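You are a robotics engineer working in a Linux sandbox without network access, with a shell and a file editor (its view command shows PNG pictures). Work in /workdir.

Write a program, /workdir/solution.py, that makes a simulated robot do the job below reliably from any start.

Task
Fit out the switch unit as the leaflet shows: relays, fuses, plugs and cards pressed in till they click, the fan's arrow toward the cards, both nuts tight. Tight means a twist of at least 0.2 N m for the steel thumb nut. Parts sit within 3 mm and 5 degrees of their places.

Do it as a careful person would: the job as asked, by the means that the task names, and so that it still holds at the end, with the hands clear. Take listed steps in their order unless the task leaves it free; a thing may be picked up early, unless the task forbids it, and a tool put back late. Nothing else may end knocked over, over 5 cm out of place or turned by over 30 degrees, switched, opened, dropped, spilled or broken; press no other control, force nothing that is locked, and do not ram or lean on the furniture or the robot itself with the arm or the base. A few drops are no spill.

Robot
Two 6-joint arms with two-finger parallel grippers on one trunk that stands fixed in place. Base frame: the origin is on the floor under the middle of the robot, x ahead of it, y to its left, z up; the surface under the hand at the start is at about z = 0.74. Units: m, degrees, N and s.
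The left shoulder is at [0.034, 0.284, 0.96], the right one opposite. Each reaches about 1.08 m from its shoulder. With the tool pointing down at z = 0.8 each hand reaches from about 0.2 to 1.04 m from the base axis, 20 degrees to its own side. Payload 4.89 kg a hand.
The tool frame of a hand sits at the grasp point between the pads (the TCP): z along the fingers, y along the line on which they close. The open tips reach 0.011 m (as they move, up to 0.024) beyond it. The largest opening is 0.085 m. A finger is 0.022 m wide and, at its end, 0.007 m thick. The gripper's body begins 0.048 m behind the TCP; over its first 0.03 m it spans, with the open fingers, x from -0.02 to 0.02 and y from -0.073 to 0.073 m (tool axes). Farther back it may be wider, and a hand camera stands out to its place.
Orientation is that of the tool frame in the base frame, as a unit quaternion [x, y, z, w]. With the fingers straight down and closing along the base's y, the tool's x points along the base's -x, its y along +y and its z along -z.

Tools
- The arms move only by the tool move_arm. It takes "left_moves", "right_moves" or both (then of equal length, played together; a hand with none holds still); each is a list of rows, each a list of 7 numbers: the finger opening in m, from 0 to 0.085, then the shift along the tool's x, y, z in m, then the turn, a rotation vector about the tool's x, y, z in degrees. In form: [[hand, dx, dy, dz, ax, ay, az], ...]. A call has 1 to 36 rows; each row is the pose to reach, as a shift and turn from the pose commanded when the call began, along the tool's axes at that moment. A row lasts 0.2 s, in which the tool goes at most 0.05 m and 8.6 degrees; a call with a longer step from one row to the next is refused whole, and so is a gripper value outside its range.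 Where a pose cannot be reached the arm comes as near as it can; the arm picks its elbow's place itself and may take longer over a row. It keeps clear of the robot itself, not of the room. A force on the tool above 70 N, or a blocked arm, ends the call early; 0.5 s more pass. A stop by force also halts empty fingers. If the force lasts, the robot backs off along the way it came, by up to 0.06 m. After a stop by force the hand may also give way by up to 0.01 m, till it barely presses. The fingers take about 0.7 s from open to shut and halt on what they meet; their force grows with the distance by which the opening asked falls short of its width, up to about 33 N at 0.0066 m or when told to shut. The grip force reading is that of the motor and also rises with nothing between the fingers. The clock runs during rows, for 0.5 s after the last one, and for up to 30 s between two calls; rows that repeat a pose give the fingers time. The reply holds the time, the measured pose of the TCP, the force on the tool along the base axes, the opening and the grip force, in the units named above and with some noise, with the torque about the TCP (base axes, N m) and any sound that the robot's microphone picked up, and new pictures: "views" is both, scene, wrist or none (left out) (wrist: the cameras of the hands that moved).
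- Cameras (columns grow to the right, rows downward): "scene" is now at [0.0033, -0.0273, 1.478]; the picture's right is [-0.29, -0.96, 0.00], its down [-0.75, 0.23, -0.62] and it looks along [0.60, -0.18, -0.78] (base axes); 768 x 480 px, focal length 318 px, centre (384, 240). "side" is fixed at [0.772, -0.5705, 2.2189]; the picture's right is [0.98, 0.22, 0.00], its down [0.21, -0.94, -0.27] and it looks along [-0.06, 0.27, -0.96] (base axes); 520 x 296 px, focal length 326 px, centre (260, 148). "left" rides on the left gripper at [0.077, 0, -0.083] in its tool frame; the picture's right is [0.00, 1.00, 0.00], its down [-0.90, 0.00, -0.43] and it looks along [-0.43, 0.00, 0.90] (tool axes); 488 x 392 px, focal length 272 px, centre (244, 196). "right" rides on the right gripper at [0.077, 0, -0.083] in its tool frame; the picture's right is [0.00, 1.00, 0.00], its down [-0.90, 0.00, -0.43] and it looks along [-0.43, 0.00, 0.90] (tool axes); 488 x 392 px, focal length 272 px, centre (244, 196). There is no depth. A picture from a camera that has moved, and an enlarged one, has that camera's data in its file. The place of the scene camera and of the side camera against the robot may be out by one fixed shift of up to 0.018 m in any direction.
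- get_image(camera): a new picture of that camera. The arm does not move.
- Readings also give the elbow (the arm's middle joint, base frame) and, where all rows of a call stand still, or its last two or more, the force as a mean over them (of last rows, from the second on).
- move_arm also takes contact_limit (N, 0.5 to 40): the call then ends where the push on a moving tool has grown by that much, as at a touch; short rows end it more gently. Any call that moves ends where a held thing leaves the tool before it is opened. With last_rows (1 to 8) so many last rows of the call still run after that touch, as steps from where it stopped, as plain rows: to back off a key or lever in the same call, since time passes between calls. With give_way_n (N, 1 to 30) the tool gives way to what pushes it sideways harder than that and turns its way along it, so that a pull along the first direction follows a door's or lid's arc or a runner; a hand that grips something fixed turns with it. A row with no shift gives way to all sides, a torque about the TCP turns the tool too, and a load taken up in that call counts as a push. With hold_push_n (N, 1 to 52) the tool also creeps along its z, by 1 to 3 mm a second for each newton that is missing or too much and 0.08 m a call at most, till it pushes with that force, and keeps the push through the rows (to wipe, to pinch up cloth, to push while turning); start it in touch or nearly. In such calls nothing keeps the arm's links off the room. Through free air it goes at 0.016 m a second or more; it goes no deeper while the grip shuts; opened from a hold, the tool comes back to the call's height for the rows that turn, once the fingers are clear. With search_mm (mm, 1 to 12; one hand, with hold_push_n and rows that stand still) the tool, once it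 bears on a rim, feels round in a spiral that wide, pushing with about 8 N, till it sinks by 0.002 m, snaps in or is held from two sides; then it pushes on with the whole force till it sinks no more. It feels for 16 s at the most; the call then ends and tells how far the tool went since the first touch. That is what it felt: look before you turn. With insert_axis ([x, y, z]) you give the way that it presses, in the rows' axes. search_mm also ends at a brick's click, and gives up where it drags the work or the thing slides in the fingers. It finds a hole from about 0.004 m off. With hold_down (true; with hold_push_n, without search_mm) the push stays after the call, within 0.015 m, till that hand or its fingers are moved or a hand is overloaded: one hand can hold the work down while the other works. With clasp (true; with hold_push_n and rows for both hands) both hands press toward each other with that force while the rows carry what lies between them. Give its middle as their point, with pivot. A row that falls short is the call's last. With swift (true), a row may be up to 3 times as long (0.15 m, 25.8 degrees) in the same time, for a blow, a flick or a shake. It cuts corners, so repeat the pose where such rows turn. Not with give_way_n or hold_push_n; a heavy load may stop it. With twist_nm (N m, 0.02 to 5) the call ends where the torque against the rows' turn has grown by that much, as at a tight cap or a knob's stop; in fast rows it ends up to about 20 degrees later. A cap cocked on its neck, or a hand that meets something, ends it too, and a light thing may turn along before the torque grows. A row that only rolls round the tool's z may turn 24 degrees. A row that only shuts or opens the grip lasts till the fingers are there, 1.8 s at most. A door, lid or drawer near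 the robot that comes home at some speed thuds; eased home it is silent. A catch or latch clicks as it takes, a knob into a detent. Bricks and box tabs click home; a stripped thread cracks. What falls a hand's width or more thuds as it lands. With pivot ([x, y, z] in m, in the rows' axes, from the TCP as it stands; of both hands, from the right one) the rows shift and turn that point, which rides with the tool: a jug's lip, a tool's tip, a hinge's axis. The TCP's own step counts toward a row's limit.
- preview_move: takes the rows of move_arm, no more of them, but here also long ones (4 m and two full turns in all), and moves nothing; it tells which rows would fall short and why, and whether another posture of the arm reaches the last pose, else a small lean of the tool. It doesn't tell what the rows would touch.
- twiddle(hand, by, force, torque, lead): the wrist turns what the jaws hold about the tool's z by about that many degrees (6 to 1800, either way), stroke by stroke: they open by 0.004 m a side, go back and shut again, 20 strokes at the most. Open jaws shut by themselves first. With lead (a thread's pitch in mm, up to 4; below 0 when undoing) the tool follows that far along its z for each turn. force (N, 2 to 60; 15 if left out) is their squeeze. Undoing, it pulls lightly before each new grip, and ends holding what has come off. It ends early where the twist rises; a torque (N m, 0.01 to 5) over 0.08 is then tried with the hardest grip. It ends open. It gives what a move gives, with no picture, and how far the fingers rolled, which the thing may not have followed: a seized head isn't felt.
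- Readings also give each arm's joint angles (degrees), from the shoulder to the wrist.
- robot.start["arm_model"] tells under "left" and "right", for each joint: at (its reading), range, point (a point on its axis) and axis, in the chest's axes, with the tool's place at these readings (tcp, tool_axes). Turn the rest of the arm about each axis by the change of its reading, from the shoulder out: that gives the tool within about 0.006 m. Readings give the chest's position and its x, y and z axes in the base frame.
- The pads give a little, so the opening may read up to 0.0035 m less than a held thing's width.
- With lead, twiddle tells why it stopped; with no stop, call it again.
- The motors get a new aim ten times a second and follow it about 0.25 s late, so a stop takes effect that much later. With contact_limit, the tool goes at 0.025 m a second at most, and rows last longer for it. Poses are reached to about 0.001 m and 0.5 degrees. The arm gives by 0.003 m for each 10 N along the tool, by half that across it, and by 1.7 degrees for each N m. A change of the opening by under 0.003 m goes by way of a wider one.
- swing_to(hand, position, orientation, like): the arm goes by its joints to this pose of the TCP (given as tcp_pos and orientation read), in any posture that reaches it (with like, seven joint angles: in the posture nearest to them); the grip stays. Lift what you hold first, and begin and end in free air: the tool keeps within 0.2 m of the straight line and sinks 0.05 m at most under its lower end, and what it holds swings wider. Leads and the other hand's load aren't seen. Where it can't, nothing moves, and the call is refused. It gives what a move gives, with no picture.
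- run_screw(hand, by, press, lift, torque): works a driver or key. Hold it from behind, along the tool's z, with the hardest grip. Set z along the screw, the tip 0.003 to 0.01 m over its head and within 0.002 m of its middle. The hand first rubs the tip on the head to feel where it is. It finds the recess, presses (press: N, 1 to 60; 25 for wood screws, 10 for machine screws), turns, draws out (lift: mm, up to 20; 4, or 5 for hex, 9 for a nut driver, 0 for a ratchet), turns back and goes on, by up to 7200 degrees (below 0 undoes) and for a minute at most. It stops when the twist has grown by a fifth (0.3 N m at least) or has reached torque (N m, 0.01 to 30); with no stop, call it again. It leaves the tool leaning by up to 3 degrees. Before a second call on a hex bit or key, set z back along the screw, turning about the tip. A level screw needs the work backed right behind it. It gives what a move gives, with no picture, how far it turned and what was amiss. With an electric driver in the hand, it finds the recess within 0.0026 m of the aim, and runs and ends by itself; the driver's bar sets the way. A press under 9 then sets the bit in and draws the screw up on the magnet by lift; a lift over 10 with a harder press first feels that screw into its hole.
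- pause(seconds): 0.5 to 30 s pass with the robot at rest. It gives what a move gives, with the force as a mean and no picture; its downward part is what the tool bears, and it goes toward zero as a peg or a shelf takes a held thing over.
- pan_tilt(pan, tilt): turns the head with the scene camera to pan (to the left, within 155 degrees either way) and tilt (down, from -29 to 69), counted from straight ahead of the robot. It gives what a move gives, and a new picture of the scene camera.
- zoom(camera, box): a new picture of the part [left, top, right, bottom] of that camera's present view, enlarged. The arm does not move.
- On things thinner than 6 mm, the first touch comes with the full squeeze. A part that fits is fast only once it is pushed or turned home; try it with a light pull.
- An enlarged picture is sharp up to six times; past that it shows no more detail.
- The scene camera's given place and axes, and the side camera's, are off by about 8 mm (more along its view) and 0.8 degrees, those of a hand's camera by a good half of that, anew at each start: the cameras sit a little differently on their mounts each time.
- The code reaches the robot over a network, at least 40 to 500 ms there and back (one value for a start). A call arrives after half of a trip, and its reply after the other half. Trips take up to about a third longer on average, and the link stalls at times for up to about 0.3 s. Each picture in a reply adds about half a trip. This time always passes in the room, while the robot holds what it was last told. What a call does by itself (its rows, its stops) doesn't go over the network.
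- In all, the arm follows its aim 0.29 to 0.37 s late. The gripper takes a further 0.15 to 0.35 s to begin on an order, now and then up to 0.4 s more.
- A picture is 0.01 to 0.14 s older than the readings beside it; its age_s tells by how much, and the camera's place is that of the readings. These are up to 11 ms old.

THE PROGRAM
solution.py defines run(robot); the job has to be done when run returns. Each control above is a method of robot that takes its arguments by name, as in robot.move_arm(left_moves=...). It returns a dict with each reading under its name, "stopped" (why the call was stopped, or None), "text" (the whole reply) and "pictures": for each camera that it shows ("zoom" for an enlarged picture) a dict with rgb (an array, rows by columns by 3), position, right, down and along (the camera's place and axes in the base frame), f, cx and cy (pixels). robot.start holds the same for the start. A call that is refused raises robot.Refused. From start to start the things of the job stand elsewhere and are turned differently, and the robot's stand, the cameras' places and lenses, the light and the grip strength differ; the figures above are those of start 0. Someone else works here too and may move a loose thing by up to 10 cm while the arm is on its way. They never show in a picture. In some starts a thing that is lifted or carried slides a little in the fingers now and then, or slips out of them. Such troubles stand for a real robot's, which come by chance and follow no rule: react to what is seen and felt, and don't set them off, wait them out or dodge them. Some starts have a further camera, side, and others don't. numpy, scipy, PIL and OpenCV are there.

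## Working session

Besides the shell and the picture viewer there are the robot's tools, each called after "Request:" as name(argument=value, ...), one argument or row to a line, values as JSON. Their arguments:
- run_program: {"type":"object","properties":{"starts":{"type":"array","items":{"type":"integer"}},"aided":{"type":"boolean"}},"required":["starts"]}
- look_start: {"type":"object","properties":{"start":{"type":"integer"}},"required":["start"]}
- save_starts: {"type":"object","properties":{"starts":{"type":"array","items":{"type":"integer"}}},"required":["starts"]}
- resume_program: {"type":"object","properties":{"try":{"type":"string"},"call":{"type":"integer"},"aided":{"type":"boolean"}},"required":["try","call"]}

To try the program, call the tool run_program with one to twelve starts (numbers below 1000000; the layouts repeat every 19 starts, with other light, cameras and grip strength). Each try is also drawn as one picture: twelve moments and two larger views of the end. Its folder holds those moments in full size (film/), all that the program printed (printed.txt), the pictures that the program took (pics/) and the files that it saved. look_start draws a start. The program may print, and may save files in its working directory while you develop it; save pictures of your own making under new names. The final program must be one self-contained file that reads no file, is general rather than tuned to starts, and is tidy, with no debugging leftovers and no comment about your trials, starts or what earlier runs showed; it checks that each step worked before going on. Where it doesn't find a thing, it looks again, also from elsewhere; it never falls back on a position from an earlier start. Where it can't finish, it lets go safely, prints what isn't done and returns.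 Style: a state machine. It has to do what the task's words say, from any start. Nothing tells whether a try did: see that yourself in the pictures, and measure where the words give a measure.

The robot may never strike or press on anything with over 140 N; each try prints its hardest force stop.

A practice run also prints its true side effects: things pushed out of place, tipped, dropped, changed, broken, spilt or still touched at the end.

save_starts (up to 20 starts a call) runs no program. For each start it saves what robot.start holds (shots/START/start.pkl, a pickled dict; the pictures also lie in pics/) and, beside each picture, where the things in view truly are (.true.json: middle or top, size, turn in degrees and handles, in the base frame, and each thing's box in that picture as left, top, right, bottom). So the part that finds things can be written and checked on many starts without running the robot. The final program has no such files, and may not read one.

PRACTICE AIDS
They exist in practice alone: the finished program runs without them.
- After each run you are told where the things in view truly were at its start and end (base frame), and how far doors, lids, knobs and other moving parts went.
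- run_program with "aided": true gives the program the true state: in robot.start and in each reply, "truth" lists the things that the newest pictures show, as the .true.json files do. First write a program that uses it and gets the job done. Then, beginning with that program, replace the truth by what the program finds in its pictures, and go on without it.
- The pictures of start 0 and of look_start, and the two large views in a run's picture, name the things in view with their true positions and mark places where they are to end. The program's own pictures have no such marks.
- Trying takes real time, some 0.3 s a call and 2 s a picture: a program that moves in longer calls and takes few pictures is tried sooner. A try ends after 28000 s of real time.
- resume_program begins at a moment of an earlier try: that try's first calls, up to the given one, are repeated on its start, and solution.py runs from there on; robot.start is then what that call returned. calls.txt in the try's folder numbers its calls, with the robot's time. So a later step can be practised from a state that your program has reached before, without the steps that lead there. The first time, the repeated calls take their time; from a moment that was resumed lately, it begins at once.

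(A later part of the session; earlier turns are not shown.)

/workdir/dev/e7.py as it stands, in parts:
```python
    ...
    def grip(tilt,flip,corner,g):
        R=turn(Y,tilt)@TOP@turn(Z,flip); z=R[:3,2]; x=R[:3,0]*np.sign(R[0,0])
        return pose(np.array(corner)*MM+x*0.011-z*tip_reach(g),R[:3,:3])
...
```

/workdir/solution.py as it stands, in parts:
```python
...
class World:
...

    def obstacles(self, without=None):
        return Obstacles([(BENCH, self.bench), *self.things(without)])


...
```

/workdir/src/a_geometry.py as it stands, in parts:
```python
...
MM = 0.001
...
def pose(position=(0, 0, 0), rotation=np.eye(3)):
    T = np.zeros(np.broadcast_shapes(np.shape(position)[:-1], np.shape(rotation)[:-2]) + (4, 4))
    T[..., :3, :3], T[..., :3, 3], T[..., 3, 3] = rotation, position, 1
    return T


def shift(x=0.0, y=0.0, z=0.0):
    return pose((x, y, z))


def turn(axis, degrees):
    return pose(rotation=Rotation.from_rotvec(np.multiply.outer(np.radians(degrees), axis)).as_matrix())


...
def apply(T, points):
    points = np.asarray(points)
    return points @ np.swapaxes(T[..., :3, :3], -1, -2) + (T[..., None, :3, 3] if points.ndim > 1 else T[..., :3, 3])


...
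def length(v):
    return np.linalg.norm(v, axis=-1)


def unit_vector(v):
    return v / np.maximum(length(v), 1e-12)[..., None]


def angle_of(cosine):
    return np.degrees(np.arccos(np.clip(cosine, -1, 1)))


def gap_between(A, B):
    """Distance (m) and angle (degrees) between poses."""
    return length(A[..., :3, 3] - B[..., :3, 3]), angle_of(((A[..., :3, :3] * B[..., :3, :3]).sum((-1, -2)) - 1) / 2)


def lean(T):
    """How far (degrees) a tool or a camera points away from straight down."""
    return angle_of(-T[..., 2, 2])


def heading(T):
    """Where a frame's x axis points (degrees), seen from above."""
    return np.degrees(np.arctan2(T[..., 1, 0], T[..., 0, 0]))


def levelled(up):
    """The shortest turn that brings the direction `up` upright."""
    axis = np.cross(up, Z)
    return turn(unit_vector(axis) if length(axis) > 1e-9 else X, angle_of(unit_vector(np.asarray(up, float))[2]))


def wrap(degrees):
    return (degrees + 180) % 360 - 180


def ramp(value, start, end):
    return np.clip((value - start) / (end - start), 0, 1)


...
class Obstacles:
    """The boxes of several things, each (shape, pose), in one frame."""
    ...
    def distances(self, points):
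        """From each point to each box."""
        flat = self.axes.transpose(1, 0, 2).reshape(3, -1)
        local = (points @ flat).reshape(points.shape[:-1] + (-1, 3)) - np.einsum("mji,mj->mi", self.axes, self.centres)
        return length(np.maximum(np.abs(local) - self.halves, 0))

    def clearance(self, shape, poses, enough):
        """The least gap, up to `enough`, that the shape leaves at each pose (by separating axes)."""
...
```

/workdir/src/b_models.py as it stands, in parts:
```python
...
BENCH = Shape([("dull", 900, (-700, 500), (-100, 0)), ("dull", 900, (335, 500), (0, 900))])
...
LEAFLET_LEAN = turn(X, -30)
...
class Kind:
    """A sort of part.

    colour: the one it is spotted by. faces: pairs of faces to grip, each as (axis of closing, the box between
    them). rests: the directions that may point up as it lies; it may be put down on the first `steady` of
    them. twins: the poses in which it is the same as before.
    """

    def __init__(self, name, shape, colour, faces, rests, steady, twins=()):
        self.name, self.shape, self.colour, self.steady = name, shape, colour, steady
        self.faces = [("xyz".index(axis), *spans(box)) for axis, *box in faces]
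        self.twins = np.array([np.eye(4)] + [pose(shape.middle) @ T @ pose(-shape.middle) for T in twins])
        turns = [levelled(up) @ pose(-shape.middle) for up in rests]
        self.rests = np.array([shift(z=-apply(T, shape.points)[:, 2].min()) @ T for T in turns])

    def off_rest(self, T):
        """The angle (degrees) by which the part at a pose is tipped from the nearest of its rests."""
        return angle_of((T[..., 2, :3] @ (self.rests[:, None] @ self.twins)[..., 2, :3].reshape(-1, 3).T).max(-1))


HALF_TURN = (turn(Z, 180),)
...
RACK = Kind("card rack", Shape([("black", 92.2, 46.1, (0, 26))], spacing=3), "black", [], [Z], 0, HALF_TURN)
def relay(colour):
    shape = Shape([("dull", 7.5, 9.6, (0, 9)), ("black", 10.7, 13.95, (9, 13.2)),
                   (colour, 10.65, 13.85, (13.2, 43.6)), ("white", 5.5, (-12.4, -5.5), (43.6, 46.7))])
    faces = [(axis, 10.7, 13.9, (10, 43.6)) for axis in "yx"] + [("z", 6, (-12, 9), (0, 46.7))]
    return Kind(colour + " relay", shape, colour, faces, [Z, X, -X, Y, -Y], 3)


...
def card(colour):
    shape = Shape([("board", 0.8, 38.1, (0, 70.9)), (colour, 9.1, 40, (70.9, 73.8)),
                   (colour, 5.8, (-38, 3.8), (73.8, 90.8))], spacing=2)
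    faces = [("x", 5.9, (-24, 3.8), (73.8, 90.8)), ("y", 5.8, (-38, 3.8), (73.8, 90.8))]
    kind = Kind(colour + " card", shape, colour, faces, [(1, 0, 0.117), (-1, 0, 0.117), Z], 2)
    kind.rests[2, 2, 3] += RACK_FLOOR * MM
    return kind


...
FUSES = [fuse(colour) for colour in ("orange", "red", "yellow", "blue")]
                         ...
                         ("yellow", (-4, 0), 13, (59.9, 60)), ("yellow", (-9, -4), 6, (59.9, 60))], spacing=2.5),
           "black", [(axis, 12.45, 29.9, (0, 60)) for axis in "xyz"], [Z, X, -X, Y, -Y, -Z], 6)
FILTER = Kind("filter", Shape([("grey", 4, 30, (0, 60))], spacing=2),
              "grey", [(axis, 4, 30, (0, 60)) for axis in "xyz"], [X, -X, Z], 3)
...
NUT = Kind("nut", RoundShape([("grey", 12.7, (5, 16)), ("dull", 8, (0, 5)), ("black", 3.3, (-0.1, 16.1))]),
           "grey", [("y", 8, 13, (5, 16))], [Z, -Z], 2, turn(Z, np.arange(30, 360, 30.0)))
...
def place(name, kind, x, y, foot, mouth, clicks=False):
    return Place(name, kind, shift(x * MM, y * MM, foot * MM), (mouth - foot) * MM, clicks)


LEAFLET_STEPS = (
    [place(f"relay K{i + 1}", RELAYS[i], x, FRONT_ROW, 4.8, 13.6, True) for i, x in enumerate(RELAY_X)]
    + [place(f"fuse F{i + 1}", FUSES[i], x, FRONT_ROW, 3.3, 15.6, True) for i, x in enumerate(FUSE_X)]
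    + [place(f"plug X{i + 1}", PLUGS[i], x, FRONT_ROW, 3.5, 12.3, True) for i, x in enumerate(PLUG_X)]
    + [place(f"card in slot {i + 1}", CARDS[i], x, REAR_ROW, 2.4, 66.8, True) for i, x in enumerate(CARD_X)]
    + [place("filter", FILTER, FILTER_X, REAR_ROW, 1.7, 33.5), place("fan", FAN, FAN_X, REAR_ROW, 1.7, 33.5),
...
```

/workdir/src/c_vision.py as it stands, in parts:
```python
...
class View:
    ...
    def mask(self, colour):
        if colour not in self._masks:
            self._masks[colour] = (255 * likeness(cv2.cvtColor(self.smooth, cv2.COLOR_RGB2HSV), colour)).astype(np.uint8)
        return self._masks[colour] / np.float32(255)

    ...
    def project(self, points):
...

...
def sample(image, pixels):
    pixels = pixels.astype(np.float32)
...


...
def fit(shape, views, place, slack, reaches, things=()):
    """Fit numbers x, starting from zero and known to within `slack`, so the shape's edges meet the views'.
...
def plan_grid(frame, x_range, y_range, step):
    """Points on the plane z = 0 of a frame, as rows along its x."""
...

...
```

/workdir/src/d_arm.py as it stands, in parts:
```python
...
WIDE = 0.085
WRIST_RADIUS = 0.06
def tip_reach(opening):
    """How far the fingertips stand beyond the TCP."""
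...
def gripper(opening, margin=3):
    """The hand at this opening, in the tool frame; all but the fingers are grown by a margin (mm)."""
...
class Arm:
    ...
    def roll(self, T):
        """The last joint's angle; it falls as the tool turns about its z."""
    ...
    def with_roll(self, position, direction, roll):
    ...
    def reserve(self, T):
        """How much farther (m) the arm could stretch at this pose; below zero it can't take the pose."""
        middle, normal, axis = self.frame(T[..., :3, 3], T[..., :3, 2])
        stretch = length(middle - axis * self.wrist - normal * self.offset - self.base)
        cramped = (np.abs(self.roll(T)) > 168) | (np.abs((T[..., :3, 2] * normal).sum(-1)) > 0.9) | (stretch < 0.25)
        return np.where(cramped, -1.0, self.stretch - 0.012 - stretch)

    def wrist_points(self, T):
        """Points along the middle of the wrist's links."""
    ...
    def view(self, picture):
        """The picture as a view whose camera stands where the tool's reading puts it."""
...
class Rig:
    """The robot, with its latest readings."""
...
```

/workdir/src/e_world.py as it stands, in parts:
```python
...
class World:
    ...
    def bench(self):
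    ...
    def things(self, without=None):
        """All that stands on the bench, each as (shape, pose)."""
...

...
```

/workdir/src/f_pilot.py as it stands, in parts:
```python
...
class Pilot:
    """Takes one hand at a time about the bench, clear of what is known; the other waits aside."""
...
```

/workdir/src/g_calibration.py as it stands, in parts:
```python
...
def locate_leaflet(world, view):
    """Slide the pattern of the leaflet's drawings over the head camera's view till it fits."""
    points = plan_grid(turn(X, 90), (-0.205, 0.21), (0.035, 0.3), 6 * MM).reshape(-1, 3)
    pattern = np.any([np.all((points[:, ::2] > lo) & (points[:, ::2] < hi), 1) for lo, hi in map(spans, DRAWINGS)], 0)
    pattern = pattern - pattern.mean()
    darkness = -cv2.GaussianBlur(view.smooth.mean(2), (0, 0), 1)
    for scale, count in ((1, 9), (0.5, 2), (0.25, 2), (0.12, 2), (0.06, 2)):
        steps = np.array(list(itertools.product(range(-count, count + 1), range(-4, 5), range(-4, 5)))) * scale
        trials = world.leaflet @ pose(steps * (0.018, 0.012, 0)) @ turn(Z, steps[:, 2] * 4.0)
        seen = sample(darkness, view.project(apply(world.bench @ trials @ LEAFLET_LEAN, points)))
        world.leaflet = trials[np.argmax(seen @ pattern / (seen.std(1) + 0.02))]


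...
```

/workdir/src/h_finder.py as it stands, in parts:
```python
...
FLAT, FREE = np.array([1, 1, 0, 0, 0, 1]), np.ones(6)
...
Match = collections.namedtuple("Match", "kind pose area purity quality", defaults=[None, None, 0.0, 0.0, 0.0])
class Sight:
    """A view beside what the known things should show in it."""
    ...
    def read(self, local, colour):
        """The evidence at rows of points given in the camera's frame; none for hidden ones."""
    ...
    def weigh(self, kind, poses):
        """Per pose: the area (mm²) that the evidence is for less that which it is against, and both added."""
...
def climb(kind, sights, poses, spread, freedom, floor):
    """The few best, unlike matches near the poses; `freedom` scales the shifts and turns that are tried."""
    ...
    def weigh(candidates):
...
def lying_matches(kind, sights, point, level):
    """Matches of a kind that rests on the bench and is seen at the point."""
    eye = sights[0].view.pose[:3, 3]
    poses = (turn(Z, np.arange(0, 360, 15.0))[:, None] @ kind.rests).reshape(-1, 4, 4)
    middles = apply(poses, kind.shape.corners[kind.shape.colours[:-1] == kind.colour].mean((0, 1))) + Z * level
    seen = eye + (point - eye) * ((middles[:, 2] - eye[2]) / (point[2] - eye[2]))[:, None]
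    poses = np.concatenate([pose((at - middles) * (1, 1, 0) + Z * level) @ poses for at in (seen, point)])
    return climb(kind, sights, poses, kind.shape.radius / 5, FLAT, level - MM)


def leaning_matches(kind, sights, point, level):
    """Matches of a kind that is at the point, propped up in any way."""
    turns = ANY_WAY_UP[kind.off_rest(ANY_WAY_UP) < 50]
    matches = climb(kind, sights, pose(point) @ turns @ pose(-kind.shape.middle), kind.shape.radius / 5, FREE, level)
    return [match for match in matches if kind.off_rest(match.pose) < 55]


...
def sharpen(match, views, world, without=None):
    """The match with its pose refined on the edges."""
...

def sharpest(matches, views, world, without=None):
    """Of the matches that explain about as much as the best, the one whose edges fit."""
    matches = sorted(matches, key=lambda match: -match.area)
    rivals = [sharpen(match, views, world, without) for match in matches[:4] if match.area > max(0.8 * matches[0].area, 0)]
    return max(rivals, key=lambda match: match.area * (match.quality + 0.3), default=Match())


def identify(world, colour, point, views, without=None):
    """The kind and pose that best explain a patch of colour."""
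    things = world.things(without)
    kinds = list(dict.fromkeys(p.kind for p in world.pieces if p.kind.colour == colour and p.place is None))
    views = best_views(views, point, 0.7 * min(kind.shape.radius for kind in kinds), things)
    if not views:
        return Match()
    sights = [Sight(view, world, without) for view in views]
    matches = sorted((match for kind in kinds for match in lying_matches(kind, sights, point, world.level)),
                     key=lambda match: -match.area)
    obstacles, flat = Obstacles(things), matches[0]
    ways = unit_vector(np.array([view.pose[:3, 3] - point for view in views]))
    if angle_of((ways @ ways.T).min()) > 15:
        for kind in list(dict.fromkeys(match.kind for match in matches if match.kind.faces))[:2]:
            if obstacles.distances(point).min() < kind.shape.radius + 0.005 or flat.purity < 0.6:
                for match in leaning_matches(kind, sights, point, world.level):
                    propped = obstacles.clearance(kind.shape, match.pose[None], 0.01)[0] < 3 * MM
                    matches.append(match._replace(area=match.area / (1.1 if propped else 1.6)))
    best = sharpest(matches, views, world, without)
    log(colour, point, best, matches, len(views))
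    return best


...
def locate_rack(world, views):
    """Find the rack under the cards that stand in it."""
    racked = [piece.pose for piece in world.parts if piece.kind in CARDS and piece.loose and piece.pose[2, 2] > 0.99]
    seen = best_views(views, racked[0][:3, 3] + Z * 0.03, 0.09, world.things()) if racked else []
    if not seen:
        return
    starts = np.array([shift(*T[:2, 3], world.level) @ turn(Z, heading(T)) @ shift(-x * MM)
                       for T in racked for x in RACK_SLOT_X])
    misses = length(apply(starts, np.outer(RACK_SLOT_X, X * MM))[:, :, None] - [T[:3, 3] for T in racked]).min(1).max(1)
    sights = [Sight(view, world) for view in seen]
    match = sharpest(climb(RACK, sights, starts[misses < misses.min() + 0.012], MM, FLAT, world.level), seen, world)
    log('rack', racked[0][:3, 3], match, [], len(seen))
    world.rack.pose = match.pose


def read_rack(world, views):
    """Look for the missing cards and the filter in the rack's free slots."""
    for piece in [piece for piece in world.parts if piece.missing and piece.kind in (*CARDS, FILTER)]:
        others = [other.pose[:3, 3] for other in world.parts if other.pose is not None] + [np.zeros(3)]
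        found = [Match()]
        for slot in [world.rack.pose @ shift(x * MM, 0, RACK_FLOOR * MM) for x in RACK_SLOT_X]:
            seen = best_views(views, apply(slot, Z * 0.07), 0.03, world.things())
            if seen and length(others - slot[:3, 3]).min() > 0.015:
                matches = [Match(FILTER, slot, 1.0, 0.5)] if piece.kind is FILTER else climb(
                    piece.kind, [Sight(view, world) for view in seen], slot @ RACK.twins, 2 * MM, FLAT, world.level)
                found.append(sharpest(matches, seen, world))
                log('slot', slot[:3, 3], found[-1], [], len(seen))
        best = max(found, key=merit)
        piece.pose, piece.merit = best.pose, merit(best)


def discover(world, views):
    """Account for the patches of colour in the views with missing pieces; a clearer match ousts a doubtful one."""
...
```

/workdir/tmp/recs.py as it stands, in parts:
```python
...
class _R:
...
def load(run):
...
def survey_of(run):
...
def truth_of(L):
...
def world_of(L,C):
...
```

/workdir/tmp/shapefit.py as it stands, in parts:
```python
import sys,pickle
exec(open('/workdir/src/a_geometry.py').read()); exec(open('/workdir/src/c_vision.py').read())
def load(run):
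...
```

```bash
cd /workdir && cat > src/j_planner.py <<'E'


# ---------------------------------------------------------------- choosing a grip

STEEPEST = 61
HOVER = 0.05
REGRIP_COST = 2.0

# Ways to hold a kind: the tool's poses in the part's frame, the widths between the pads, how poor each hold is.
Grips = collections.namedtuple("Grips", "poses widths flaws")
# What to do with a piece: the tool's pose in its frame, the openings, and where it goes (None: to its place).
Plan = collections.namedtuple("Plan", "cost arm grip width opening rest", defaults=[None] * 5)


@functools.lru_cache(maxsize=None)
def grips_of(kind):
    rows = []
    for axis, lo, hi in kind.faces:
        width, middle, sides = (hi - lo)[axis], (lo + hi) / 2, np.delete(hi - lo, axis)
        face = np.insert(plan_grid(np.eye(4), (-0.475, 0.5), (-0.475, 0.5), 0.05).reshape(-1, 3)[:, :2] * sides, axis, 0, 1)
        across = pose(middle, np.roll(np.eye(3), axis - 1, 0))
        for frame in across @ turn(Y, np.arange(0, 360, 15.0)):
            x, _, z = (face @ frame[:3, :3]).T
            depths = z.max() + 2 * MM - np.cumsum(np.linspace(1, 4, 14)) * max(0.7 * MM, np.ptp(z) / 45)
            for aside, depth in itertools.product(np.array([0, -4, 4, -8, 8, -11, 11]) * MM, depths):
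                covered = (np.abs(x - aside) < 0.011) & (z < depth) & (z > depth - 0.034)
                area = covered.mean() * sides.prod() / MM ** 2
                if area > 20:
                    off = face[covered].mean(0) * (1, 1, 0.25)
                    flaw = 60 / area + length(off) / 0.005 + abs(aside) / 0.03
                    tool = frame @ shift(aside, 0, depth - tip_reach(width))
                    rows += [(T, width, flaw) for T in (tool, tool @ turn(Z, 180))]
    grips = Grips(*map(np.array, zip(*rows)))
    keep = grips.flaws < 3.5
    for width in np.unique(grips.widths):
        some = grips.widths == width
        keep[some] &= Obstacles([(kind.shape, np.eye(4))]).clearance(gripper(width + 4 * MM), grips.poses[some], 0.002) > MM
    return Grips(*(column[keep] for column in grips))


def way_out(tools):
    """The steepest direction in which open fingers leave what they held."""
    closing = tools[..., :3, 1]
    return unit_vector(Z - closing * closing[..., 2:])


def headroom(tools, width):
    """The height of the hand's lowest point."""
    corners = gripper(width).points
    return (tools[..., 2, :3] @ corners.T).min(-1) + tools[..., 2, 3]


def tight_cost(gap):
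    """The cost of passing something at this gap."""
    return np.where(gap > 0.3 * MM, 5 * ramp(gap, 6 * MM, 0) ** 2, np.inf)


class Planner:
    """Finds the hand and the grip that take a piece to its place, or to a better rest on the bench."""

    def __init__(self, pilot):
        self.pilot, self.world, self.arms = pilot, pilot.world, pilot.rig.arms
        self.failures = []

    def open_costs(self, grips, T):
        """Per grip: its cost for a part at this pose, with nothing near but the bench."""
        tools = T @ grips.poses
        low = np.zeros(len(tools))
        for width in np.unique(grips.widths):
            low[grips.widths == width] = headroom(tools[grips.widths == width], width) - self.world.level
        usable = (lean(tools) < STEEPEST) & (low > 1.2 * MM) & (np.abs(tools[:, 2, 1]) < 0.8)
        return np.where(usable, (lean(tools) / 50) ** 2 + ramp(low, 3 * MM, MM) + 3 * np.abs(tools[:, 2, 1]), np.inf)

    def costs_at(self, grips, T, costs, obstacles, plays):
        """Add what is near and each arm's reach to the costs; also gives the best of the plays (m) for each grip."""
        tools = T @ grips.poses
        reach = np.array([self.reach_costs(arm, tools, obstacles, np.isfinite(costs)) for arm in self.arms])
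        crowding = np.full((len(plays), len(tools)), np.inf)
        for width, (row, play) in itertools.product(np.unique(grips.widths), enumerate(plays)):
            some = np.flatnonzero(np.isfinite(reach).any(0) & (grips.widths == width) & (width + play < WIDE))
            gaps = np.full(len(some), 6 * MM)
            for opening, away in ((width, 0), (width + play, 0), (width + play, 0.015), (width + play, 0.04)):
                poses = pose(way_out(tools[some]) * away) @ tools[some]
                gaps = np.minimum(gaps, obstacles.clearance(gripper(opening), poses, 6 * MM))
                some, gaps = some[gaps > 0], gaps[gaps > 0]
            crowding[row, some] = tight_cost(gaps) + 0.5 * (max(plays) - play) / np.ptp(plays)
        return costs + reach + crowding.min(0), np.array(plays)[crowding.argmin(0)]

    def reach_costs(self, arm, tools, obstacles, wanted):
        costs, tools = np.full(len(tools), np.inf), tools[wanted]
        reserve = np.minimum(arm.reserve(tools), arm.reserve(shift(z=0.08) @ tools))
        wrist = obstacles.distances(arm.wrist_points(tools)).min((-1, -2), initial=1) - WRIST_RADIUS
        cost = 2 * ramp(reserve, 0.05, 0) + (arm.roll(tools) / 200) ** 2 + 0.5 * ramp(tools[:, 1, 3] * arm.side, 0, -0.3)
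        for other, failed in self.failures:
            distance, angle = gap_between(tools, failed)
            cost = cost + 1.5 * (other is arm) * (distance < 0.06) * ramp(angle, 50, 10)
        costs[wanted] = np.where((reserve > 0) & (wrist > 0.004), cost, np.inf)
        return costs

    def seat_costs(self, place):
        """Per twin pose, arm and grip: the cost of fitting the part. Also the openings that let it go."""
        grips, rows = grips_of(place.kind), []
        for seat in self.world.unit @ place.seat @ place.kind.twins[:4]:
            leans = lean(seat @ grips.poses)
            limit = STEEPEST if place.clicks else 31 if place.kind is not NUT else 1
            costs = np.where(leans < limit, (leans / 28) ** 2, np.inf)
            rows.append(self.costs_at(grips, seat, costs, self.world.obstacles(), (3 * MM, 7 * MM)))
        return np.array([row[0] for row in rows]), np.array([row[1] for row in rows])

    def rest_costs(self, kind, seating):
        """Per steady rest and grip: the cost of putting the part down so, and of all that then follows."""
        grips = grips_of(kind)
        rests = (shift(z=self.world.level) @ kind.rests[:kind.steady, None] @ kind.twins[:4]).reshape(-1, 4, 4)
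        lying = np.array([self.open_costs(grips, T) for T in rests])
        onward = np.full(lying.shape, np.inf)
        for _ in range(3):
            rest_of_way = (grips.flaws + lying + np.minimum(seating, onward.min(0))).min(1)
            onward = lying + REGRIP_COST + rest_of_way[:, None]
        return rests, onward

    def plan(self, piece, place=None):
        """The cheapest way to get the piece to its place or, without one, out of the way."""
        kind, grips = piece.kind, grips_of(piece.kind)
        seating = self.seat_costs(place)[0].min(0) if place else np.zeros((2, 1))
        rests, onward = self.rest_costs(kind, seating.min(0))
        after = np.minimum(seating if place else seating + np.inf, onward.min(0))
        costs = grips.flaws + self.open_costs(grips, piece.pose) + np.where(np.isfinite(after).any(0), 0, np.inf)
        costs, plays = self.costs_at(grips, piece.pose, costs, self.world.obstacles(piece, 5 * MM), (5 * MM, 9 * MM, 16 * MM))
        costs = costs + after + [[0.2 * (arm is not self.pilot.active)] for arm in self.arms]
        side, i = np.unravel_index(costs.argmin(), costs.shape)
        direct = place and seating[side, i] <= onward[:, i].min()
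        return Plan(costs[side, i], self.arms[side], grips.poses[i], grips.widths[i], grips.widths[i] + plays[i],
                    None if direct else rests[onward[:, i].argmin()])
E
python3 - <<'E'
p='/workdir/src/e_world.py'; s=open(p).read()
s=s.replace('''    def obstacles(self, without=None):
        return Obstacles([(BENCH, self.bench), *self.things(without)])''','''    def obstacles(self, without=None, sunk=0.0):
        return Obstacles([(BENCH, shift(z=-sunk) @ self.bench), *self.things(without)])''')
open(p,'w').write(s)
E
cat > tmp/u7.py <<'E'
exec(open('/workdir/tmp/recs.py').read())
import time
for k in dict.fromkeys(p.kind for p in LEAFLET_STEPS):
    t=time.time(); g=grips_of(k); print(k.name,len(g.poses),g.flaws.min().round(2),round(time.time()-t,2))
L=load('012_start20'); rig=Rig(_R(L[0][2])); a=rig.right
print(a.reserve(a.with_roll(np.array([0.827,0.072,0.9]),-Z,0.)))
for s,i in ((22,33),(28,43),(31,43),(33,118)):
    L=pickle.load(open(f'/workdir/runs/012_start{s}/rec.pkl','rb')); rig.reading=L[i][2]
    a,b=(rig.left,rig.right) if 'left_moves' in L[i][1] else (rig.right,rig.left)
    print(a.wrist_points(a.pose).round(2).tolist(),a.read('elbow'),'|',b.wrist_points(b.pose).round(2).tolist(),b.read('elbow'),b.base.round(2))
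E
python3 tmp/u7.py; cat runs/009_start4/calls.txt | sed -n 55,60p; python3 - <<'E'
import pickle
L=pickle.load(open('/workdir/runs/009_start4/rec.pkl','rb'))
for i in (55,56,57,60): print(L[i][2].get('right_joint angles'),L[i][2].get('right_tcp_pos'),L[i][2].get('right_elbow'))
print(L[0][2]['arm_model']['right']['range'])
E
```

```text
orange relay 12812 0.08 0.37
blue relay 12812 0.08 0.32
orange fuse 10256 0.17 0.31
red fuse 10256 0.17 0.28
yellow fuse 10256 0.17 0.26
blue fuse 10256 0.17 0.31
long plug 7864 0.13 0.22
short plug 7796 0.14 0.22
medium plug 8100 0.11 0.24
red card 1682 0.19 0.21
white card 1682 0.19 0.22
yellow card 1682 0.19 0.25
purple card 1682 0.19 0.25
filter 8102 0.15 0.35
fan 7788 0.1 0.32
bar 5036 0.13 0.22
nut 3128 0.34 0.09
-0.016728986070923435
[[0.31, -0.18, 1.09], [0.31, -0.16, 1.14], [0.25, -0.08, 1.1], [0.36, -0.0, 1.1]] [0.176, 0.2491, 1.3341] | [[0.36, -0.62, 1.31], [0.36, -0.62, 1.36], [0.3, -0.54, 1.36], [0.19, -0.61, 1.36]] [-0.0227, -0.2902, 1.3566] [ 0.06 -0.42  0.96]
[[0.25, -0.24, 1.07], [0.22, -0.24, 1.11], [0.18, -0.15, 1.08], [0.3, -0.1, 1.08]] [0.1613, 0.1868, 1.3014] | [[0.36, -0.62, 1.31], [0.36, -0.62, 1.36], [0.3, -0.54, 1.36], [0.19, -0.61, 1.36]] [-0.025, -0.2844, 1.3544] [ 0.06 -0.42  0.96]
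[[0.28, -0.32, 1.07], [0.25, -0.31, 1.11], [0.21, -0.23, 1.07], [0.33, -0.17, 1.07]] [0.1843, 0.1413, 1.2599] | [[0.36, -0.62, 1.31], [0.36, -0.62, 1.36], [0.31, -0.54, 1.36], [0.19, -0.62, 1.36]] [-0.0236, -0.2882, 1.3534] [ 0.06 -0.42  0.96]
[[0.35, 0.4, 1.07], [0.32, 0.4, 1.11], [0.28, 0.32, 1.07], [0.4, 0.26, 1.07]] [0.2198, -0.0792, 1.1637] | [[0.36, 0.62, 1.31], [0.36, 0.62, 1.36], [0.3, 0.54, 1.36], [0.19, 0.61, 1.36]] [-0.0234, 0.2815, 1.3523] [0.06 0.42 0.96]
55 113.9 s move_arm
56 114.8 s move_arm
57 115.8 s move_arm
58 115.9 s get_image
59 118.2 s move_arm
60 123.9 s move_arm
[23.8, 72.5, 0.0, 6.4, 79.4, 90.2, 113.3] [0.8229, 0.0618, 0.922] [0.4293, -0.2491, 1.0853]
[24.1, 76.2, 0.0, 1.2, 77.6, 90.0, 113.6] [0.8236, 0.0681, 0.9047] [0.4345, -0.2452, 1.0624]
[24.2, 76.6, 0.0, 1.1, 78.1, 89.9, 113.7] [0.8241, 0.0705, 0.8995] [0.4341, -0.2417, 1.0579]
[24.2, 72.8, 0.0, 13.2, 86.6, 89.6, 114.4] [0.8248, 0.072, 0.8721] [0.4276, -0.2494, 1.0866]
[[-170.0, 170.0], [-95.0, 112.0], [0.0, 0.0], [2.0, 164.0], [-66.0, 273.0], [-170.0, 170.0], [-175.0, 175.0]]
```

```bash
cd /workdir && python3 - <<'E'
p='src/j_planner.py'; s=open(p).read()
a=s.index("    def seat_costs(self, place):"); b=s.index("    def rest_costs(")
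s=s[:a]+'''    def seat_costs(self, place, grips):
        """Per twin pose, arm and grip: the cost of fitting the part. Also the plays that let it go."""
        rows = []
        for seat in self.world.unit @ place.seat @ place.kind.twins[:4]:
            leans = lean(seat @ grips.poses)
            limit = STEEPEST if place.clicks else 31 if place.kind is not NUT else 8
            costs = np.where(leans < limit, (leans / 28) ** 2, np.inf)
            rows.append(self.costs_at(grips, seat, costs, self.world.obstacles(), (3 * MM, 7 * MM)))
        return np.array([row[0] for row in rows]), np.array([row[1] for row in rows])

'''+s[b:]
s=s.replace("self.seat_costs(place)[0].min(0)","self.seat_costs(place, grips)[0].min(0)")
open(p,'w').write(s)
p='src/d_arm.py'; s=open(p).read()
s=s.replace('''        stretch = length(middle - axis * self.wrist - normal * self.offset - self.base)
        cramped = (np.abs(self.roll(T)) > 168) | (np.abs((T[..., :3, 2] * normal).sum(-1)) > 0.9) | (stretch < 0.25)
''','''        stretch = length(middle - axis * self.wrist - normal * self.offset - self.base)
        to_other_arm = length(self.wrist_points(T)[..., :2] - (0.03, -0.35 * self.side)).min(-1)
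        cramped = ((np.abs(self.roll(T)) > 168) | (np.abs((T[..., :3, 2] * normal).sum(-1)) > 0.9)
                   | (stretch < 0.25) | (to_other_arm < 0.37))
''')
open(p,'w').write(s)
p='src/b_models.py'; s=open(p).read()
s=s.replace('''        turns = [levelled(up) @ pose(-shape.middle) for up in rests]
''','''        self.heart = shape.corners[shape.colours[:-1] == colour].mean((0, 1))
        turns = [levelled(up) @ pose(-shape.middle) for up in rests]
''')
s=s.replace("colour: the one it is spotted by. faces:","colour: the one it is spotted by (heart: its middle). faces:")
open(p,'w').write(s)
p='src/h_finder.py'; s=open(p).read()
s=s.replace("apply(poses, kind.shape.corners[kind.shape.colours[:-1] == kind.colour].mean((0, 1))) + Z * level","apply(poses, kind.heart) + Z * level")
s=s.replace("pose(point) @ turns @ pose(-kind.shape.middle)","pose(point) @ turns @ pose(-kind.heart)")
open(p,'w').write(s)
E
cat > tmp/u8.py <<'E'
exec(open('/workdir/tmp/recs.py').read())
import time,resource
for s in sys.argv[1:]:
    L,C,V=survey_of(s); W=world_of(L,C); t=time.time()
    discover(W,V)
    print(s,'missing',[p.kind.name for p in W.pieces if p.pose is None],round(time.time()-t),resource.getrusage(0).ru_maxrss//1000,flush=True)
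    for t in truth_of(L):
        c=np.array(t['centre']); P=min((p for p in W.parts if p.pose is not None),key=lambda p:length(apply(p.pose,p.kind.shape.middle)-c))
        e=(apply(P.pose,P.kind.shape.middle)-c)*1000; tilt=angle_of(P.pose[2,2]); yaw=heading(P.pose)
        bad=length(e)>4 or abs(tilt-t['tilt'])>8 or (t['tilt']<5 and abs(wrap((yaw-t['yaw'])*(2 if P.kind is FILTER else len(P.kind.twins[:2]))))>8) or P.kind.name.split()[0] not in t['name'].split()
        if bad: print('  BAD',t['name'],P.kind.name,e.round(1),round(tilt),t['tilt'],round(yaw),t['yaw'])
    pickle.dump((W.unit,W.leaflet,[p.pose for p in W.pieces],{k:v for k,v in L[0][2].items()}),open(f'/workdir/tmp/W{int(s.split("start")[1])%19}.pkl','wb'))
    del L,V
E
export OMP_NUM_THREADS=1 OPENBLAS_NUM_THREADS=1; (python3 tmp/u8.py 011_start{2,6,8,10,11,13,16,17,18} > tmp/o1.txt 2>&1 & python3 tmp/u8.py 012_start{19,20,22,23,24,26,28,31,33} > tmp/o2.txt 2>&1; wait); cat tmp/o1.txt tmp/o2.txt
```

```text
011_start2 missing [] 19 592
  BAD blue blade fuse blue fuse [-0.4  1.1 -5.7] 0 0 83 -95.0
011_start6 missing ['nut', 'nut'] 24 691
  BAD blue retaining bar bar [ 1.5 24.7  0.7] 0 0 87 -93.0
011_start8 missing ['medium plug'] 18 698
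  BAD medium link plug orange relay [  45.2 -121.5    5.7] 0 0 153 -95.0
011_start10 missing [] 17 706
011_start11 missing [] 21 706
011_start13 missing [] 18 706
  BAD blue retaining bar bar [-3.4 12.9  0.4] 0 0 104 104.0
011_start16 missing [] 17 706
011_start17 missing [] 19 706
011_start18 missing [] 19 706
012_start19 missing ['short plug', 'medium plug'] 21 625
  BAD blue blade fuse blue fuse [ -2.5 -12.6   2.2] 93 69 -31 -84.0
  BAD short link plug blue fuse [-77.5  -2.6  -7.8] 93 0 -31 -61.0
  BAD medium link plug red fuse [-11.6 -70.8 -14.2] 88 0 151 -5.0
012_start20 missing [] 19 702
012_start22 missing [] 24 749
  BAD black fan cassette fan [ 0.2 -0.1  0.9] 180 0 -69 111.0
012_start23 missing [] 25 768
012_start24 missing [] 23 768
  BAD long link plug long plug [-4.5  0.5  0.3] 0 0 -97 -97.0
012_start26 missing [] 25 768
012_start28 missing [] 22 768
  BAD blue retaining bar bar [12.7 -1.1 -0.4] 0 0 -6 -6.0
012_start31 missing [] 26 768
  BAD blue retaining bar bar [15.  36.6 -0.8] 0 0 -112 68.0
  BAD yellow blade fuse yellow fuse [-0.5  2.8 -4. ] 88 70 119 -81.0
  BAD long link plug long plug [-2.  -0.2  1.8] 11 0 13 -167.0
  BAD white plug-in card white card [ 4.6 -0.8 -0.4] 0 1 -86 -85.0
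  BAD red plug-in card red card [ 4.8 -0.1 -0.4] 0 1 -86 -85.0
012_start33 missing [] 22 768
```

```bash
cd /workdir && python3 - <<'E'
p='src/g_calibration.py'; s=open(p).read()
s=s.replace("(0.035, 0.3), 6 * MM)","(0.035, 0.3), 7 * MM)")
s=s.replace('''    for scale, count in ((1, 9), (0.5, 2), (0.25, 2), (0.12, 2), (0.06, 2)):
        steps = np.array(list(itertools.product(range(-count, count + 1), range(-4, 5), range(-4, 5)))) * scale
        trials = world.leaflet @ pose(steps * (0.018, 0.012, 0)) @ turn(Z, steps[:, 2] * 4.0)
        seen = sample(darkness, view.project(apply(world.bench @ trials @ LEAFLET_LEAN, points)))
        world.leaflet = trials[np.argmax(seen @ pattern / (seen.std(1) + 0.02))]
''','''
    def agreement(T):
        seen = sample(darkness, view.project(apply(world.bench @ T @ LEAFLET_LEAN, points))[None])[0]
        return seen @ pattern / (seen.std() + 0.02)

    for scale, count in ((1, 9), (0.5, 2), (0.25, 2), (0.12, 2), (0.06, 2)):
        steps = np.array(list(itertools.product(range(-count, count + 1), range(-4, 5), range(-4, 5)))) * scale
        world.leaflet = max(world.leaflet @ pose(steps * (0.018, 0.012, 0)) @ turn(Z, steps[:, 2] * 4.0), key=agreement)
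''')
open(p,'w').write(s)
p='src/c_vision.py'; s=open(p).read()
s=s.replace('''        if colour not in self._masks:
''','''        if colour not in self._masks:
            self._masks = dict(list(self._masks.items())[-3:])
''')
open(p,'w').write(s)
p='src/b_models.py'; s=open(p).read()
s=s.replace('''them. twins: the poses in which it is the same as before.
    """

    def __init__(self, name, shape, colour, faces, rests, steady, twins=()):''','''them. twins: the turns that leave it the same. guises: those that leave it the same but for a small mark.
    """

    def __init__(self, name, shape, colour, faces, rests, steady, twins=(), guises=()):''')
s=s.replace('''        self.twins = np.array([np.eye(4)] + [pose(shape.middle) @ T @ pose(-shape.middle) for T in twins])
''','''        self.twins, self.guises = (pose(shape.middle) @ np.array([np.eye(4), *turns]) @ pose(-shape.middle)
                                   for turns in (twins, guises))
''')
s=s.replace("[Z, X, -X, Y, -Y], 3)","[Z, X, -X, Y, -Y], 3, guises=HALF_TURN)")
s=s.replace("[(1, 0, 0.117), (-1, 0, 0.117), Z], 2)","[(1, 0, 0.117), (-1, 0, 0.117), Z], 2, guises=HALF_TURN)")
s=s.replace('''[Z, X, -X, Y, -Y, -Z], 6)''','''[Z, X, -X, Y, -Y, -Z], 6,
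           guises=[turn(X, roll) @ turn(Z, flip) for roll in (0, 90, 180, 270) for flip in (0, 180)][1:])''')
open(p,'w').write(s)
p='src/h_finder.py'; s=open(p).read()
s=s.replace('''def sharpest(matches, views, world, without=None):
    """Of the matches that explain about as much as the best, the one whose edges fit."""
    matches = sorted(matches, key=lambda match: -match.area)
    rivals = [sharpen(match, views, world, without) for match in matches[:4] if match.area > max(0.8 * matches[0].area, 0)]
    return max(rivals, key=lambda match: match.area * (match.quality + 0.3), default=Match())
''','''def sharpest(matches, sights, world, without=None):
    """Of the matches that explain about as much as the best, the one whose edges fit, with its marks in place."""
    matches, views = sorted(matches, key=lambda match: -match.area), [sight.view for sight in sights]
    rivals = [sharpen(match, views, world, without) for match in matches[:4] if match.area > max(0.8 * matches[0].area, 0)]
    best = max(rivals, key=lambda match: match.area * (match.quality + 0.3), default=Match())
    if best.kind is None:
        return best
    guises = best.pose @ best.kind.guises
    truest = sum(sight.weigh(best.kind, guises)[0] for sight in sights).argmax()
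    return sharpen(best._replace(pose=guises[truest]), views, world, without) if truest else best
''')
s=s.replace("best = sharpest(matches, views, world, without)","best = sharpest(matches, sights, world, without)")
s=s.replace("MM, FLAT, world.level), seen, world)","MM, FLAT, world.level), sights, world)")
s=s.replace('''                matches = [Match(FILTER, slot, 1.0, 0.5)] if piece.kind is FILTER else climb(
                    piece.kind, [Sight(view, world) for view in seen], slot @ RACK.twins, 2 * MM, FLAT, world.level)
                found.append(sharpest(matches, seen, world))
''','''                sights = [Sight(view, world) for view in seen]
                matches = [Match(FILTER, slot, 1.0, 0.5)] if piece.kind is FILTER else climb(
                    piece.kind, sights, slot @ RACK.twins, 2 * MM, FLAT, world.level)
                found.append(sharpest(matches, sights, world))
''')
open(p,'w').write(s)
E
python3 tmp/u9.py | head -3
cat > tmp/v1.py <<'E'
exec(open('/workdir/tmp/recs.py').read())
import time
def world_n(n):
    U,lf,poses,start=pickle.load(open(f'/workdir/tmp/W{n}.pkl','rb')); W=World(U); W.leaflet=lf
    for p,T in zip(W.pieces,poses): p.pose=T
    return W,Rig(_R(start))
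if __name__=='__main__':
  for n in sys.argv[1:]:
    W,rig=world_n(n); pilot=Pilot(rig,W); P=Planner(pilot); out=[]; t0=time.time()
    for place in LEAFLET_STEPS:
        c=[p for p in W.parts if p.kind is place.kind and p.loose]
        if not c: continue
        pl,p=min(((P.plan(p,place),p) for p in c),key=lambda a:a[0].cost)
        T=p.pose@pl.grip; S=W.unit@place.seat@pl.grip
        txt=f"{place.name.split()[-1] if place.kind is not NUT else place.name}:{pl.cost:.1f}{pl.arm.name[0]}"
        if pl.cost>2.5 or pl.rest is not None: txt+=f"(l{lean(T):.0f}/{'RE' if pl.rest is not None else round(lean(S))} w{pl.width*1000:.0f}+{(pl.opening-pl.width)*1000:.0f})"
        out.append(txt); p.pose=W.unit@place.seat; p.place=place
    print(n,W.unit[:2,3].round(2),f'{time.time()-t0:.0f}s',' '.join(out),flush=True)
E
export OMP_NUM_THREADS=1 OPENBLAS_NUM_THREADS=1; (timeout 500 python3 tmp/v1.py 0 1 2 > tmp/o1.txt 2>&1 & timeout 500 python3 tmp/v1.py 10 11 12 > tmp/o2.txt 2>&1; wait); cat tmp/o1.txt tmp/o2.txt
```

```text
base 82
loaded 211 23 236
288 299 [39, 97]
0 [ 0.71 -0.15] 17s K1:1.1l K2:0.9l K3:1.3l K4:4.7l(l60/30 w28+16) F1:14.2l(l32/RE w29+16) F2:9.7l(l2/RE w29+16) F3:9.6l(l2/RE w29+16) F4:10.0r(l10/RE w29+16) X1:1.3r 1:0.7r 2:0.5r 3:0.8r 4:0.5r filter:1.0r fan:1.0r bar:4.8r(l0/0 w18+16) left nut:1.2r right nut:0.7r
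1 [0.7  0.25] 16s K1:0.4l K2:0.7l K3:0.6l K4:0.9l F1:6.8l(l43/45 w29+16) F2:infl(l92/180 w29+5) F3:10.1l(l2/RE w33+16) F4:10.0l(l2/RE w33+16) X1:2.5l X2:0.9l X3:1.0l 1:1.6l 2:1.5l 3:0.9l 4:1.2l filter:1.8r fan:0.9l bar:5.0l(l0/0 w18+16) left nut:1.0l right nut:1.1l
2 [ 0.7  -0.05] 17s K1:0.4l K2:0.5l K3:1.8l K4:0.9l F1:12.2l(l2/RE w33+5) F2:9.7l(l2/RE w29+16) F3:10.2l(l2/RE w33+16) F4:1.6l X1:1.1l X2:1.6l X3:1.8l 1:1.1r 2:0.6r 3:0.8r 4:0.5r filter:1.0r fan:0.7r bar:5.3r(l0/0 w18+16) left nut:1.0l right nut:0.6r
10 [ 0.7 -0. ] 21s K1:1.2l K2:0.8l K3:3.1l(l44/15 w28+16) K4:0.9l F1:7.3l(l43/45 w29+16) F2:8.6l(l43/45 w29+16) F3:9.9l(l2/RE w29+16) F4:8.7l(l2/RE w29+16) X1:1.0l X2:1.0l X3:1.2r 1:1.6r 2:1.4r 3:0.9r 4:0.5r filter:1.0r fan:0.8r bar:5.6r(l15/15 w18+16) left nut:1.8l right nut:0.8r
11 [ 0.65 -0.  ] 16s K1:0.5l K2:0.6l K3:1.0l K4:0.8l F1:9.6r(l2/RE w29+16) F2:infl(l92/180 w29+5) F3:7.4l(l43/45 w29+16) F4:9.8l(l2/RE w33+16) X1:3.8l(l15/15 w46+16) X2:1.0r X3:1.1l 1:1.0r 2:0.6r 3:0.9r 4:0.9r filter:1.0r fan:1.1r bar:4.8r(l0/0 w18+16) left nut:3.1r(l0/RE w26+16) right nut:2.8r(l0/0 w26+5)
12 [ 0.71 -0.  ] 16s K1:0.6l K2:0.7l K3:0.7l K4:3.0l(l15/RE w21+16) F1:6.9l(l43/45 w29+16) F2:9.7l(l2/RE w29+16) F3:13.7l(l17/RE w29+9) F4:9.7l(l2/RE w33+16) X1:3.0r(l8/15 w46+16) X2:1.0l X3:1.6l 1:1.7r 2:1.4r 3:0.9r 4:0.5r filter:1.0r fan:0.8r bar:5.9r(l15/15 w18+16) left nut:4.5r(l1/RE w26+9) right nut:2.9r(l40/0 w26+16)
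```

```bash
cd /workdir && cat > tmp/v2.py <<'E'
__name__='x'; exec(open('/workdir/tmp/v1.py').read())
for n in sys.argv[1:]:
    W,rig=world_n(n); pilot=Pilot(rig,W); P=Planner(pilot)
    for place in LEAFLET_STEPS[:8]:
        p=[p for p in W.parts if p.kind is place.kind and p.loose][0]
        if place.kind in FUSES:
            g=grips_of(p.kind); seat=P.seat_costs(place,g)[0].min(0); op=P.open_costs(g,p.pose)
            pick,pl=P.costs_at(g,p.pose,op,W.obstacles(p,5*MM),(5*MM,9*MM,16*MM))
            print(n,place.name,'at',p.pose[:2,3].round(2),'blades->',round(np.degrees(np.arctan2(-p.pose[1,2],-p.pose[0,2]))))
            tot=g.flaws+op+seat.min(0); seen=set()
            for i in np.argsort(tot)[:60]:
                T=p.pose@g.poses[i]; key=(round(lean(T)),T[2,0]>0)
                if key in seen or not np.isfinite(tot[i]): continue
                seen.add(key); print('    ',key,'flaw %.1f open %.1f'%(g.flaws[i],op[i]),'seat',seat[:,i].round(1),'pick',(pick[:,i]-op[i]).round(1),'roll',[round(a.roll(T)) for a in rig.arms],'res',[round(float(a.reserve(T)),2) for a in rig.arms],'gap %.1f'%(W.obstacles(p,5*MM).clearance(gripper(0.034),T[None],0.02)[0]*1000))
        p.pose=W.unit@place.seat; p.place=place
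E
python3 tmp/v2.py 1 2 11
```

```text
1 fuse F1 at [0.53 0.63] blades-> -105
     (43, np.False_) flaw 2.1 open 1.5 seat [2.7 3.4] pick [0.6 inf] roll [-161, -170] res [0.23, -1.0] gap 6.7
     (43, np.True_) flaw 2.1 open 1.5 seat [3.  3.1] pick [ 0. inf] roll [19, 10] res [0.23, -0.47] gap 6.7
     (58, np.True_) flaw 2.6 open 1.5 seat [3.1 3.3] pick [ 0. inf] roll [13, 7] res [0.17, -0.53] gap 7.8
     (28, np.False_) flaw 2.3 open 0.5 seat [7.2 8. ] pick [0.6 inf] roll [-155, -168] res [0.28, -0.4] gap 8.0
1 fuse F2 at [0.81 0.37] blades-> 153
     (43, np.False_) flaw 2.1 open 1.5 seat [2.7 3.4] pick [inf inf] roll [160, 131] res [-0.05, -0.27] gap -61.5
     (43, np.True_) flaw 2.1 open 1.5 seat [3. 3.] pick [inf inf] roll [-20, -49] res [-0.05, -0.27] gap -61.5
     (58, np.True_) flaw 2.6 open 1.5 seat [3.1 3.2] pick [inf inf] roll [-14, -38] res [-0.11, -0.3] gap -83.9
     (28, np.False_) flaw 2.3 open 0.5 seat [7.2 8. ] pick [inf inf] roll [155, 124] res [0.01, -0.24] gap -41.2
1 fuse F3 at [0.56 0.33] blades-> -117
     (43, np.False_) flaw 2.1 open 1.5 seat [2.7 3.3] pick [inf inf] roll [-146, -170] res [0.3, -1.0] gap -31.1
     (43, np.True_) flaw 2.1 open 1.5 seat [3. 3.] pick [inf inf] roll [34, 10] res [0.3, -0.22] gap -31.1
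     (58, np.True_) flaw 2.6 open 1.5 seat [3.1 3.2] pick [inf inf] roll [24, 7] res [0.26, -0.28] gap -31.0
     (28, np.False_) flaw 2.3 open 0.5 seat [7.2 7.9] pick [inf inf] roll [-137, -168] res [0.34, -0.14] gap -24.3
     (28, np.True_) flaw 2.3 open 0.5 seat [8.9 8.8] pick [inf inf] roll [43, 12] res [0.34, -0.14] gap -24.3
1 fuse F4 at [0.69 0.69] blades-> -176
     (58, np.True_) flaw 1.9 open 2.1 seat [1.5 1.5] pick [inf inf] roll [-12, -26] res [-0.04, -0.55] gap -10.8
     (43, np.False_) flaw 2.1 open 1.5 seat [2.7 3.2] pick [inf inf] roll [162, 145] res [0.01, -0.5] gap -9.4
     (43, np.True_) flaw 2.1 open 1.5 seat [3. 3.] pick [inf inf] roll [-18, -35] res [0.01, -0.5] gap -9.4
     (28, np.False_) flaw 2.3 open 0.5 seat [7.2 7.8] pick [inf inf] roll [157, 138] res [0.08, -0.45] gap -9.5
     (28, np.True_) flaw 2.3 open 0.5 seat [7.6 7.5] pick [inf inf] roll [-23, -42] res [0.08, -0.45] gap -9.5
2 fuse F1 at [0.71 0.2 ] blades-> -30
     (43, np.True_) flaw 2.1 open 1.5 seat [5.2 2.8] pick [inf inf] roll [156, 107] res [0.4, 0.05] gap -9.4
     (43, np.False_) flaw 2.1 open 1.5 seat [4.7 2.9] pick [inf inf] roll [-24, -73] res [0.4, 0.05] gap -9.4
     (58, np.True_) flaw 2.6 open 1.5 seat [3.6 3. ] pick [inf inf] roll [160, 108] res [0.41, 0.04] gap -9.6
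     (28, np.False_) flaw 2.3 open 0.5 seat [inf 7.4] pick [inf inf] roll [-25, -72] res [0.36, 0.04] gap -7.6
2 fuse F2 at [0.53 0.07] blades-> 137
     (43, np.True_) flaw 2.1 open 1.5 seat [inf 2.8] pick [inf inf] roll [-11, -54] res [0.1, 0.2] gap -20.8
     (43, np.False_) flaw 2.1 open 1.5 seat [inf 2.8] pick [inf inf] roll [169, 126] res [-1.0, 0.2] gap -26.6
     (58, np.True_) flaw 2.6 open 1.5 seat [4.3 3. ] pick [inf inf] roll [-8, -42] res [0.04, 0.17] gap -31.5
     (28, np.False_) flaw 2.3 open 0.5 seat [inf 7.4] pick [inf inf] roll [166, 116] res [0.17, 0.22] gap -17.8
2 fuse F3 at [0.56 0.12] blades-> -113
     (43, np.False_) flaw 2.1 open 1.5 seat [inf 2.8] pick [inf inf] roll [-122, -162] res [0.32, -0.04] gap -2.8
     (43, np.True_) flaw 2.1 open 1.5 seat [inf 2.8] pick [0.1 inf] roll [58, 18] res [0.32, -0.04] gap 6.7
     (58, np.True_) flaw 2.6 open 1.5 seat [5.1 3. ] pick [inf inf] roll [44, 13] res [0.3, -0.1] gap -1.0
     (28, np.False_) flaw 2.3 open 0.5 seat [inf 7.3] pick [1.9 3.6] roll [-112, -157] res [0.34, 0.03] gap 2.7
     (28, np.True_) flaw 2.3 open 0.5 seat [inf 8.7] pick [1.7 3. ] roll [68, 23] res [0.34, 0.03] gap 2.7
2 fuse F4 at [0.67 0.37] blades-> -23
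     (0, np.False_) flaw 0.6 open 0.0 seat [0.4 0.2] pick [3.4 inf] roll [-105, -142] res [0.3, -0.09] gap 1.7
     (0, np.True_) flaw 0.6 open 0.0 seat [0.4 0.2] pick [3.3 inf] roll [75, 38] res [0.3, -0.09] gap 1.7
     (15, np.True_) flaw 0.8 open 0.1 seat [0.8 0.4] pick [3.2 inf] roll [-99, -140] res [0.3, -0.03] gap 1.8
     (15, np.False_) flaw 0.8 open 0.1 seat [0.6 0.4] pick [3.1 inf] roll [81, 40] res [0.3, -0.03] gap 1.8
11 fuse F1 at [0.47 0.01] blades-> -140
     (43, np.False_) flaw 2.1 open 1.5 seat [2.7 2.9] pick [inf inf] roll [-134, -177] res [0.28, -1.0] gap -29.8
     (43, np.True_) flaw 2.1 open 1.5 seat [3.1 2.8] pick [inf inf] roll [46, 3] res [0.28, 0.1] gap -10.7
     (58, np.True_) flaw 2.6 open 1.5 seat [3.3 2.9] pick [inf inf] roll [34, 2] res [0.24, 0.04] gap -29.7
     (28, np.False_) flaw 2.3 open 0.5 seat [8.1 7.4] pick [inf inf] roll [-124, -175] res [0.31, -1.0] gap -16.2
11 fuse F2 at [0.66 0.22] blades-> 112
     (43, np.False_) flaw 2.1 open 1.5 seat [2.7 2.9] pick [inf inf] roll [140, 87] res [0.12, 0.1] gap -31.5
     (43, np.True_) flaw 2.1 open 1.5 seat [3.2 2.8] pick [inf inf] roll [-40, -93] res [0.12, 0.1] gap -31.5
     (58, np.True_) flaw 2.6 open 1.5 seat [3.3 2.9] pick [inf inf] roll [-29, -89] res [0.07, 0.11] gap -47.6
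     (28, np.False_) flaw 2.3 open 0.5 seat [9.  7.4] pick [inf inf] roll [132, 83] res [0.17, 0.09] gap -19.3
11 fuse F3 at [0.85 0.35] blades-> 68
     (43, np.True_) flaw 2.1 open 1.5 seat [4.  2.8] pick [0.3 inf] roll [-107, -151] res [0.16, -0.03] gap 6.7
     (43, np.False_) flaw 2.1 open 1.5 seat [3.5 2.9] pick [0.1 inf] roll [73, 29] res [0.16, -0.03] gap 6.7
     (58, np.True_) flaw 2.6 open 1.5 seat [3.4 3. ] pick [inf inf] roll [-107, -157] res [0.15, -0.02] gap -7.5
     (28, np.False_) flaw 2.3 open 0.5 seat [inf 7.4] pick [0.1 inf] roll [71, 32] res [0.15, -0.07] gap 8.0
     (28, np.True_) flaw 2.3 open 0.5 seat [inf 8.6] pick [0.3 inf] roll [-109, -148] res [0.15, -0.07] gap 8.0
11 fuse F4 at [0.57 0.21] blades-> 163
     (58, np.True_) flaw 1.9 open 2.1 seat [1.8 1.3] pick [inf inf] roll [-3, -29] res [0.08, -0.04] gap -45.7
     (43, np.True_) flaw 2.1 open 1.5 seat [4.8 2.8] pick [inf inf] roll [-5, -39] res [0.14, -0.0] gap -19.4
     (43, np.False_) flaw 2.1 open 1.5 seat [4.3 2.8] pick [inf inf] roll [175, 141] res [-1.0, -0.0] gap -24.2
     (28, np.False_) flaw 2.3 open 0.5 seat [inf 7.4] pick [inf inf] roll [174, 133] res [-1.0, 0.04] gap -20.3
```

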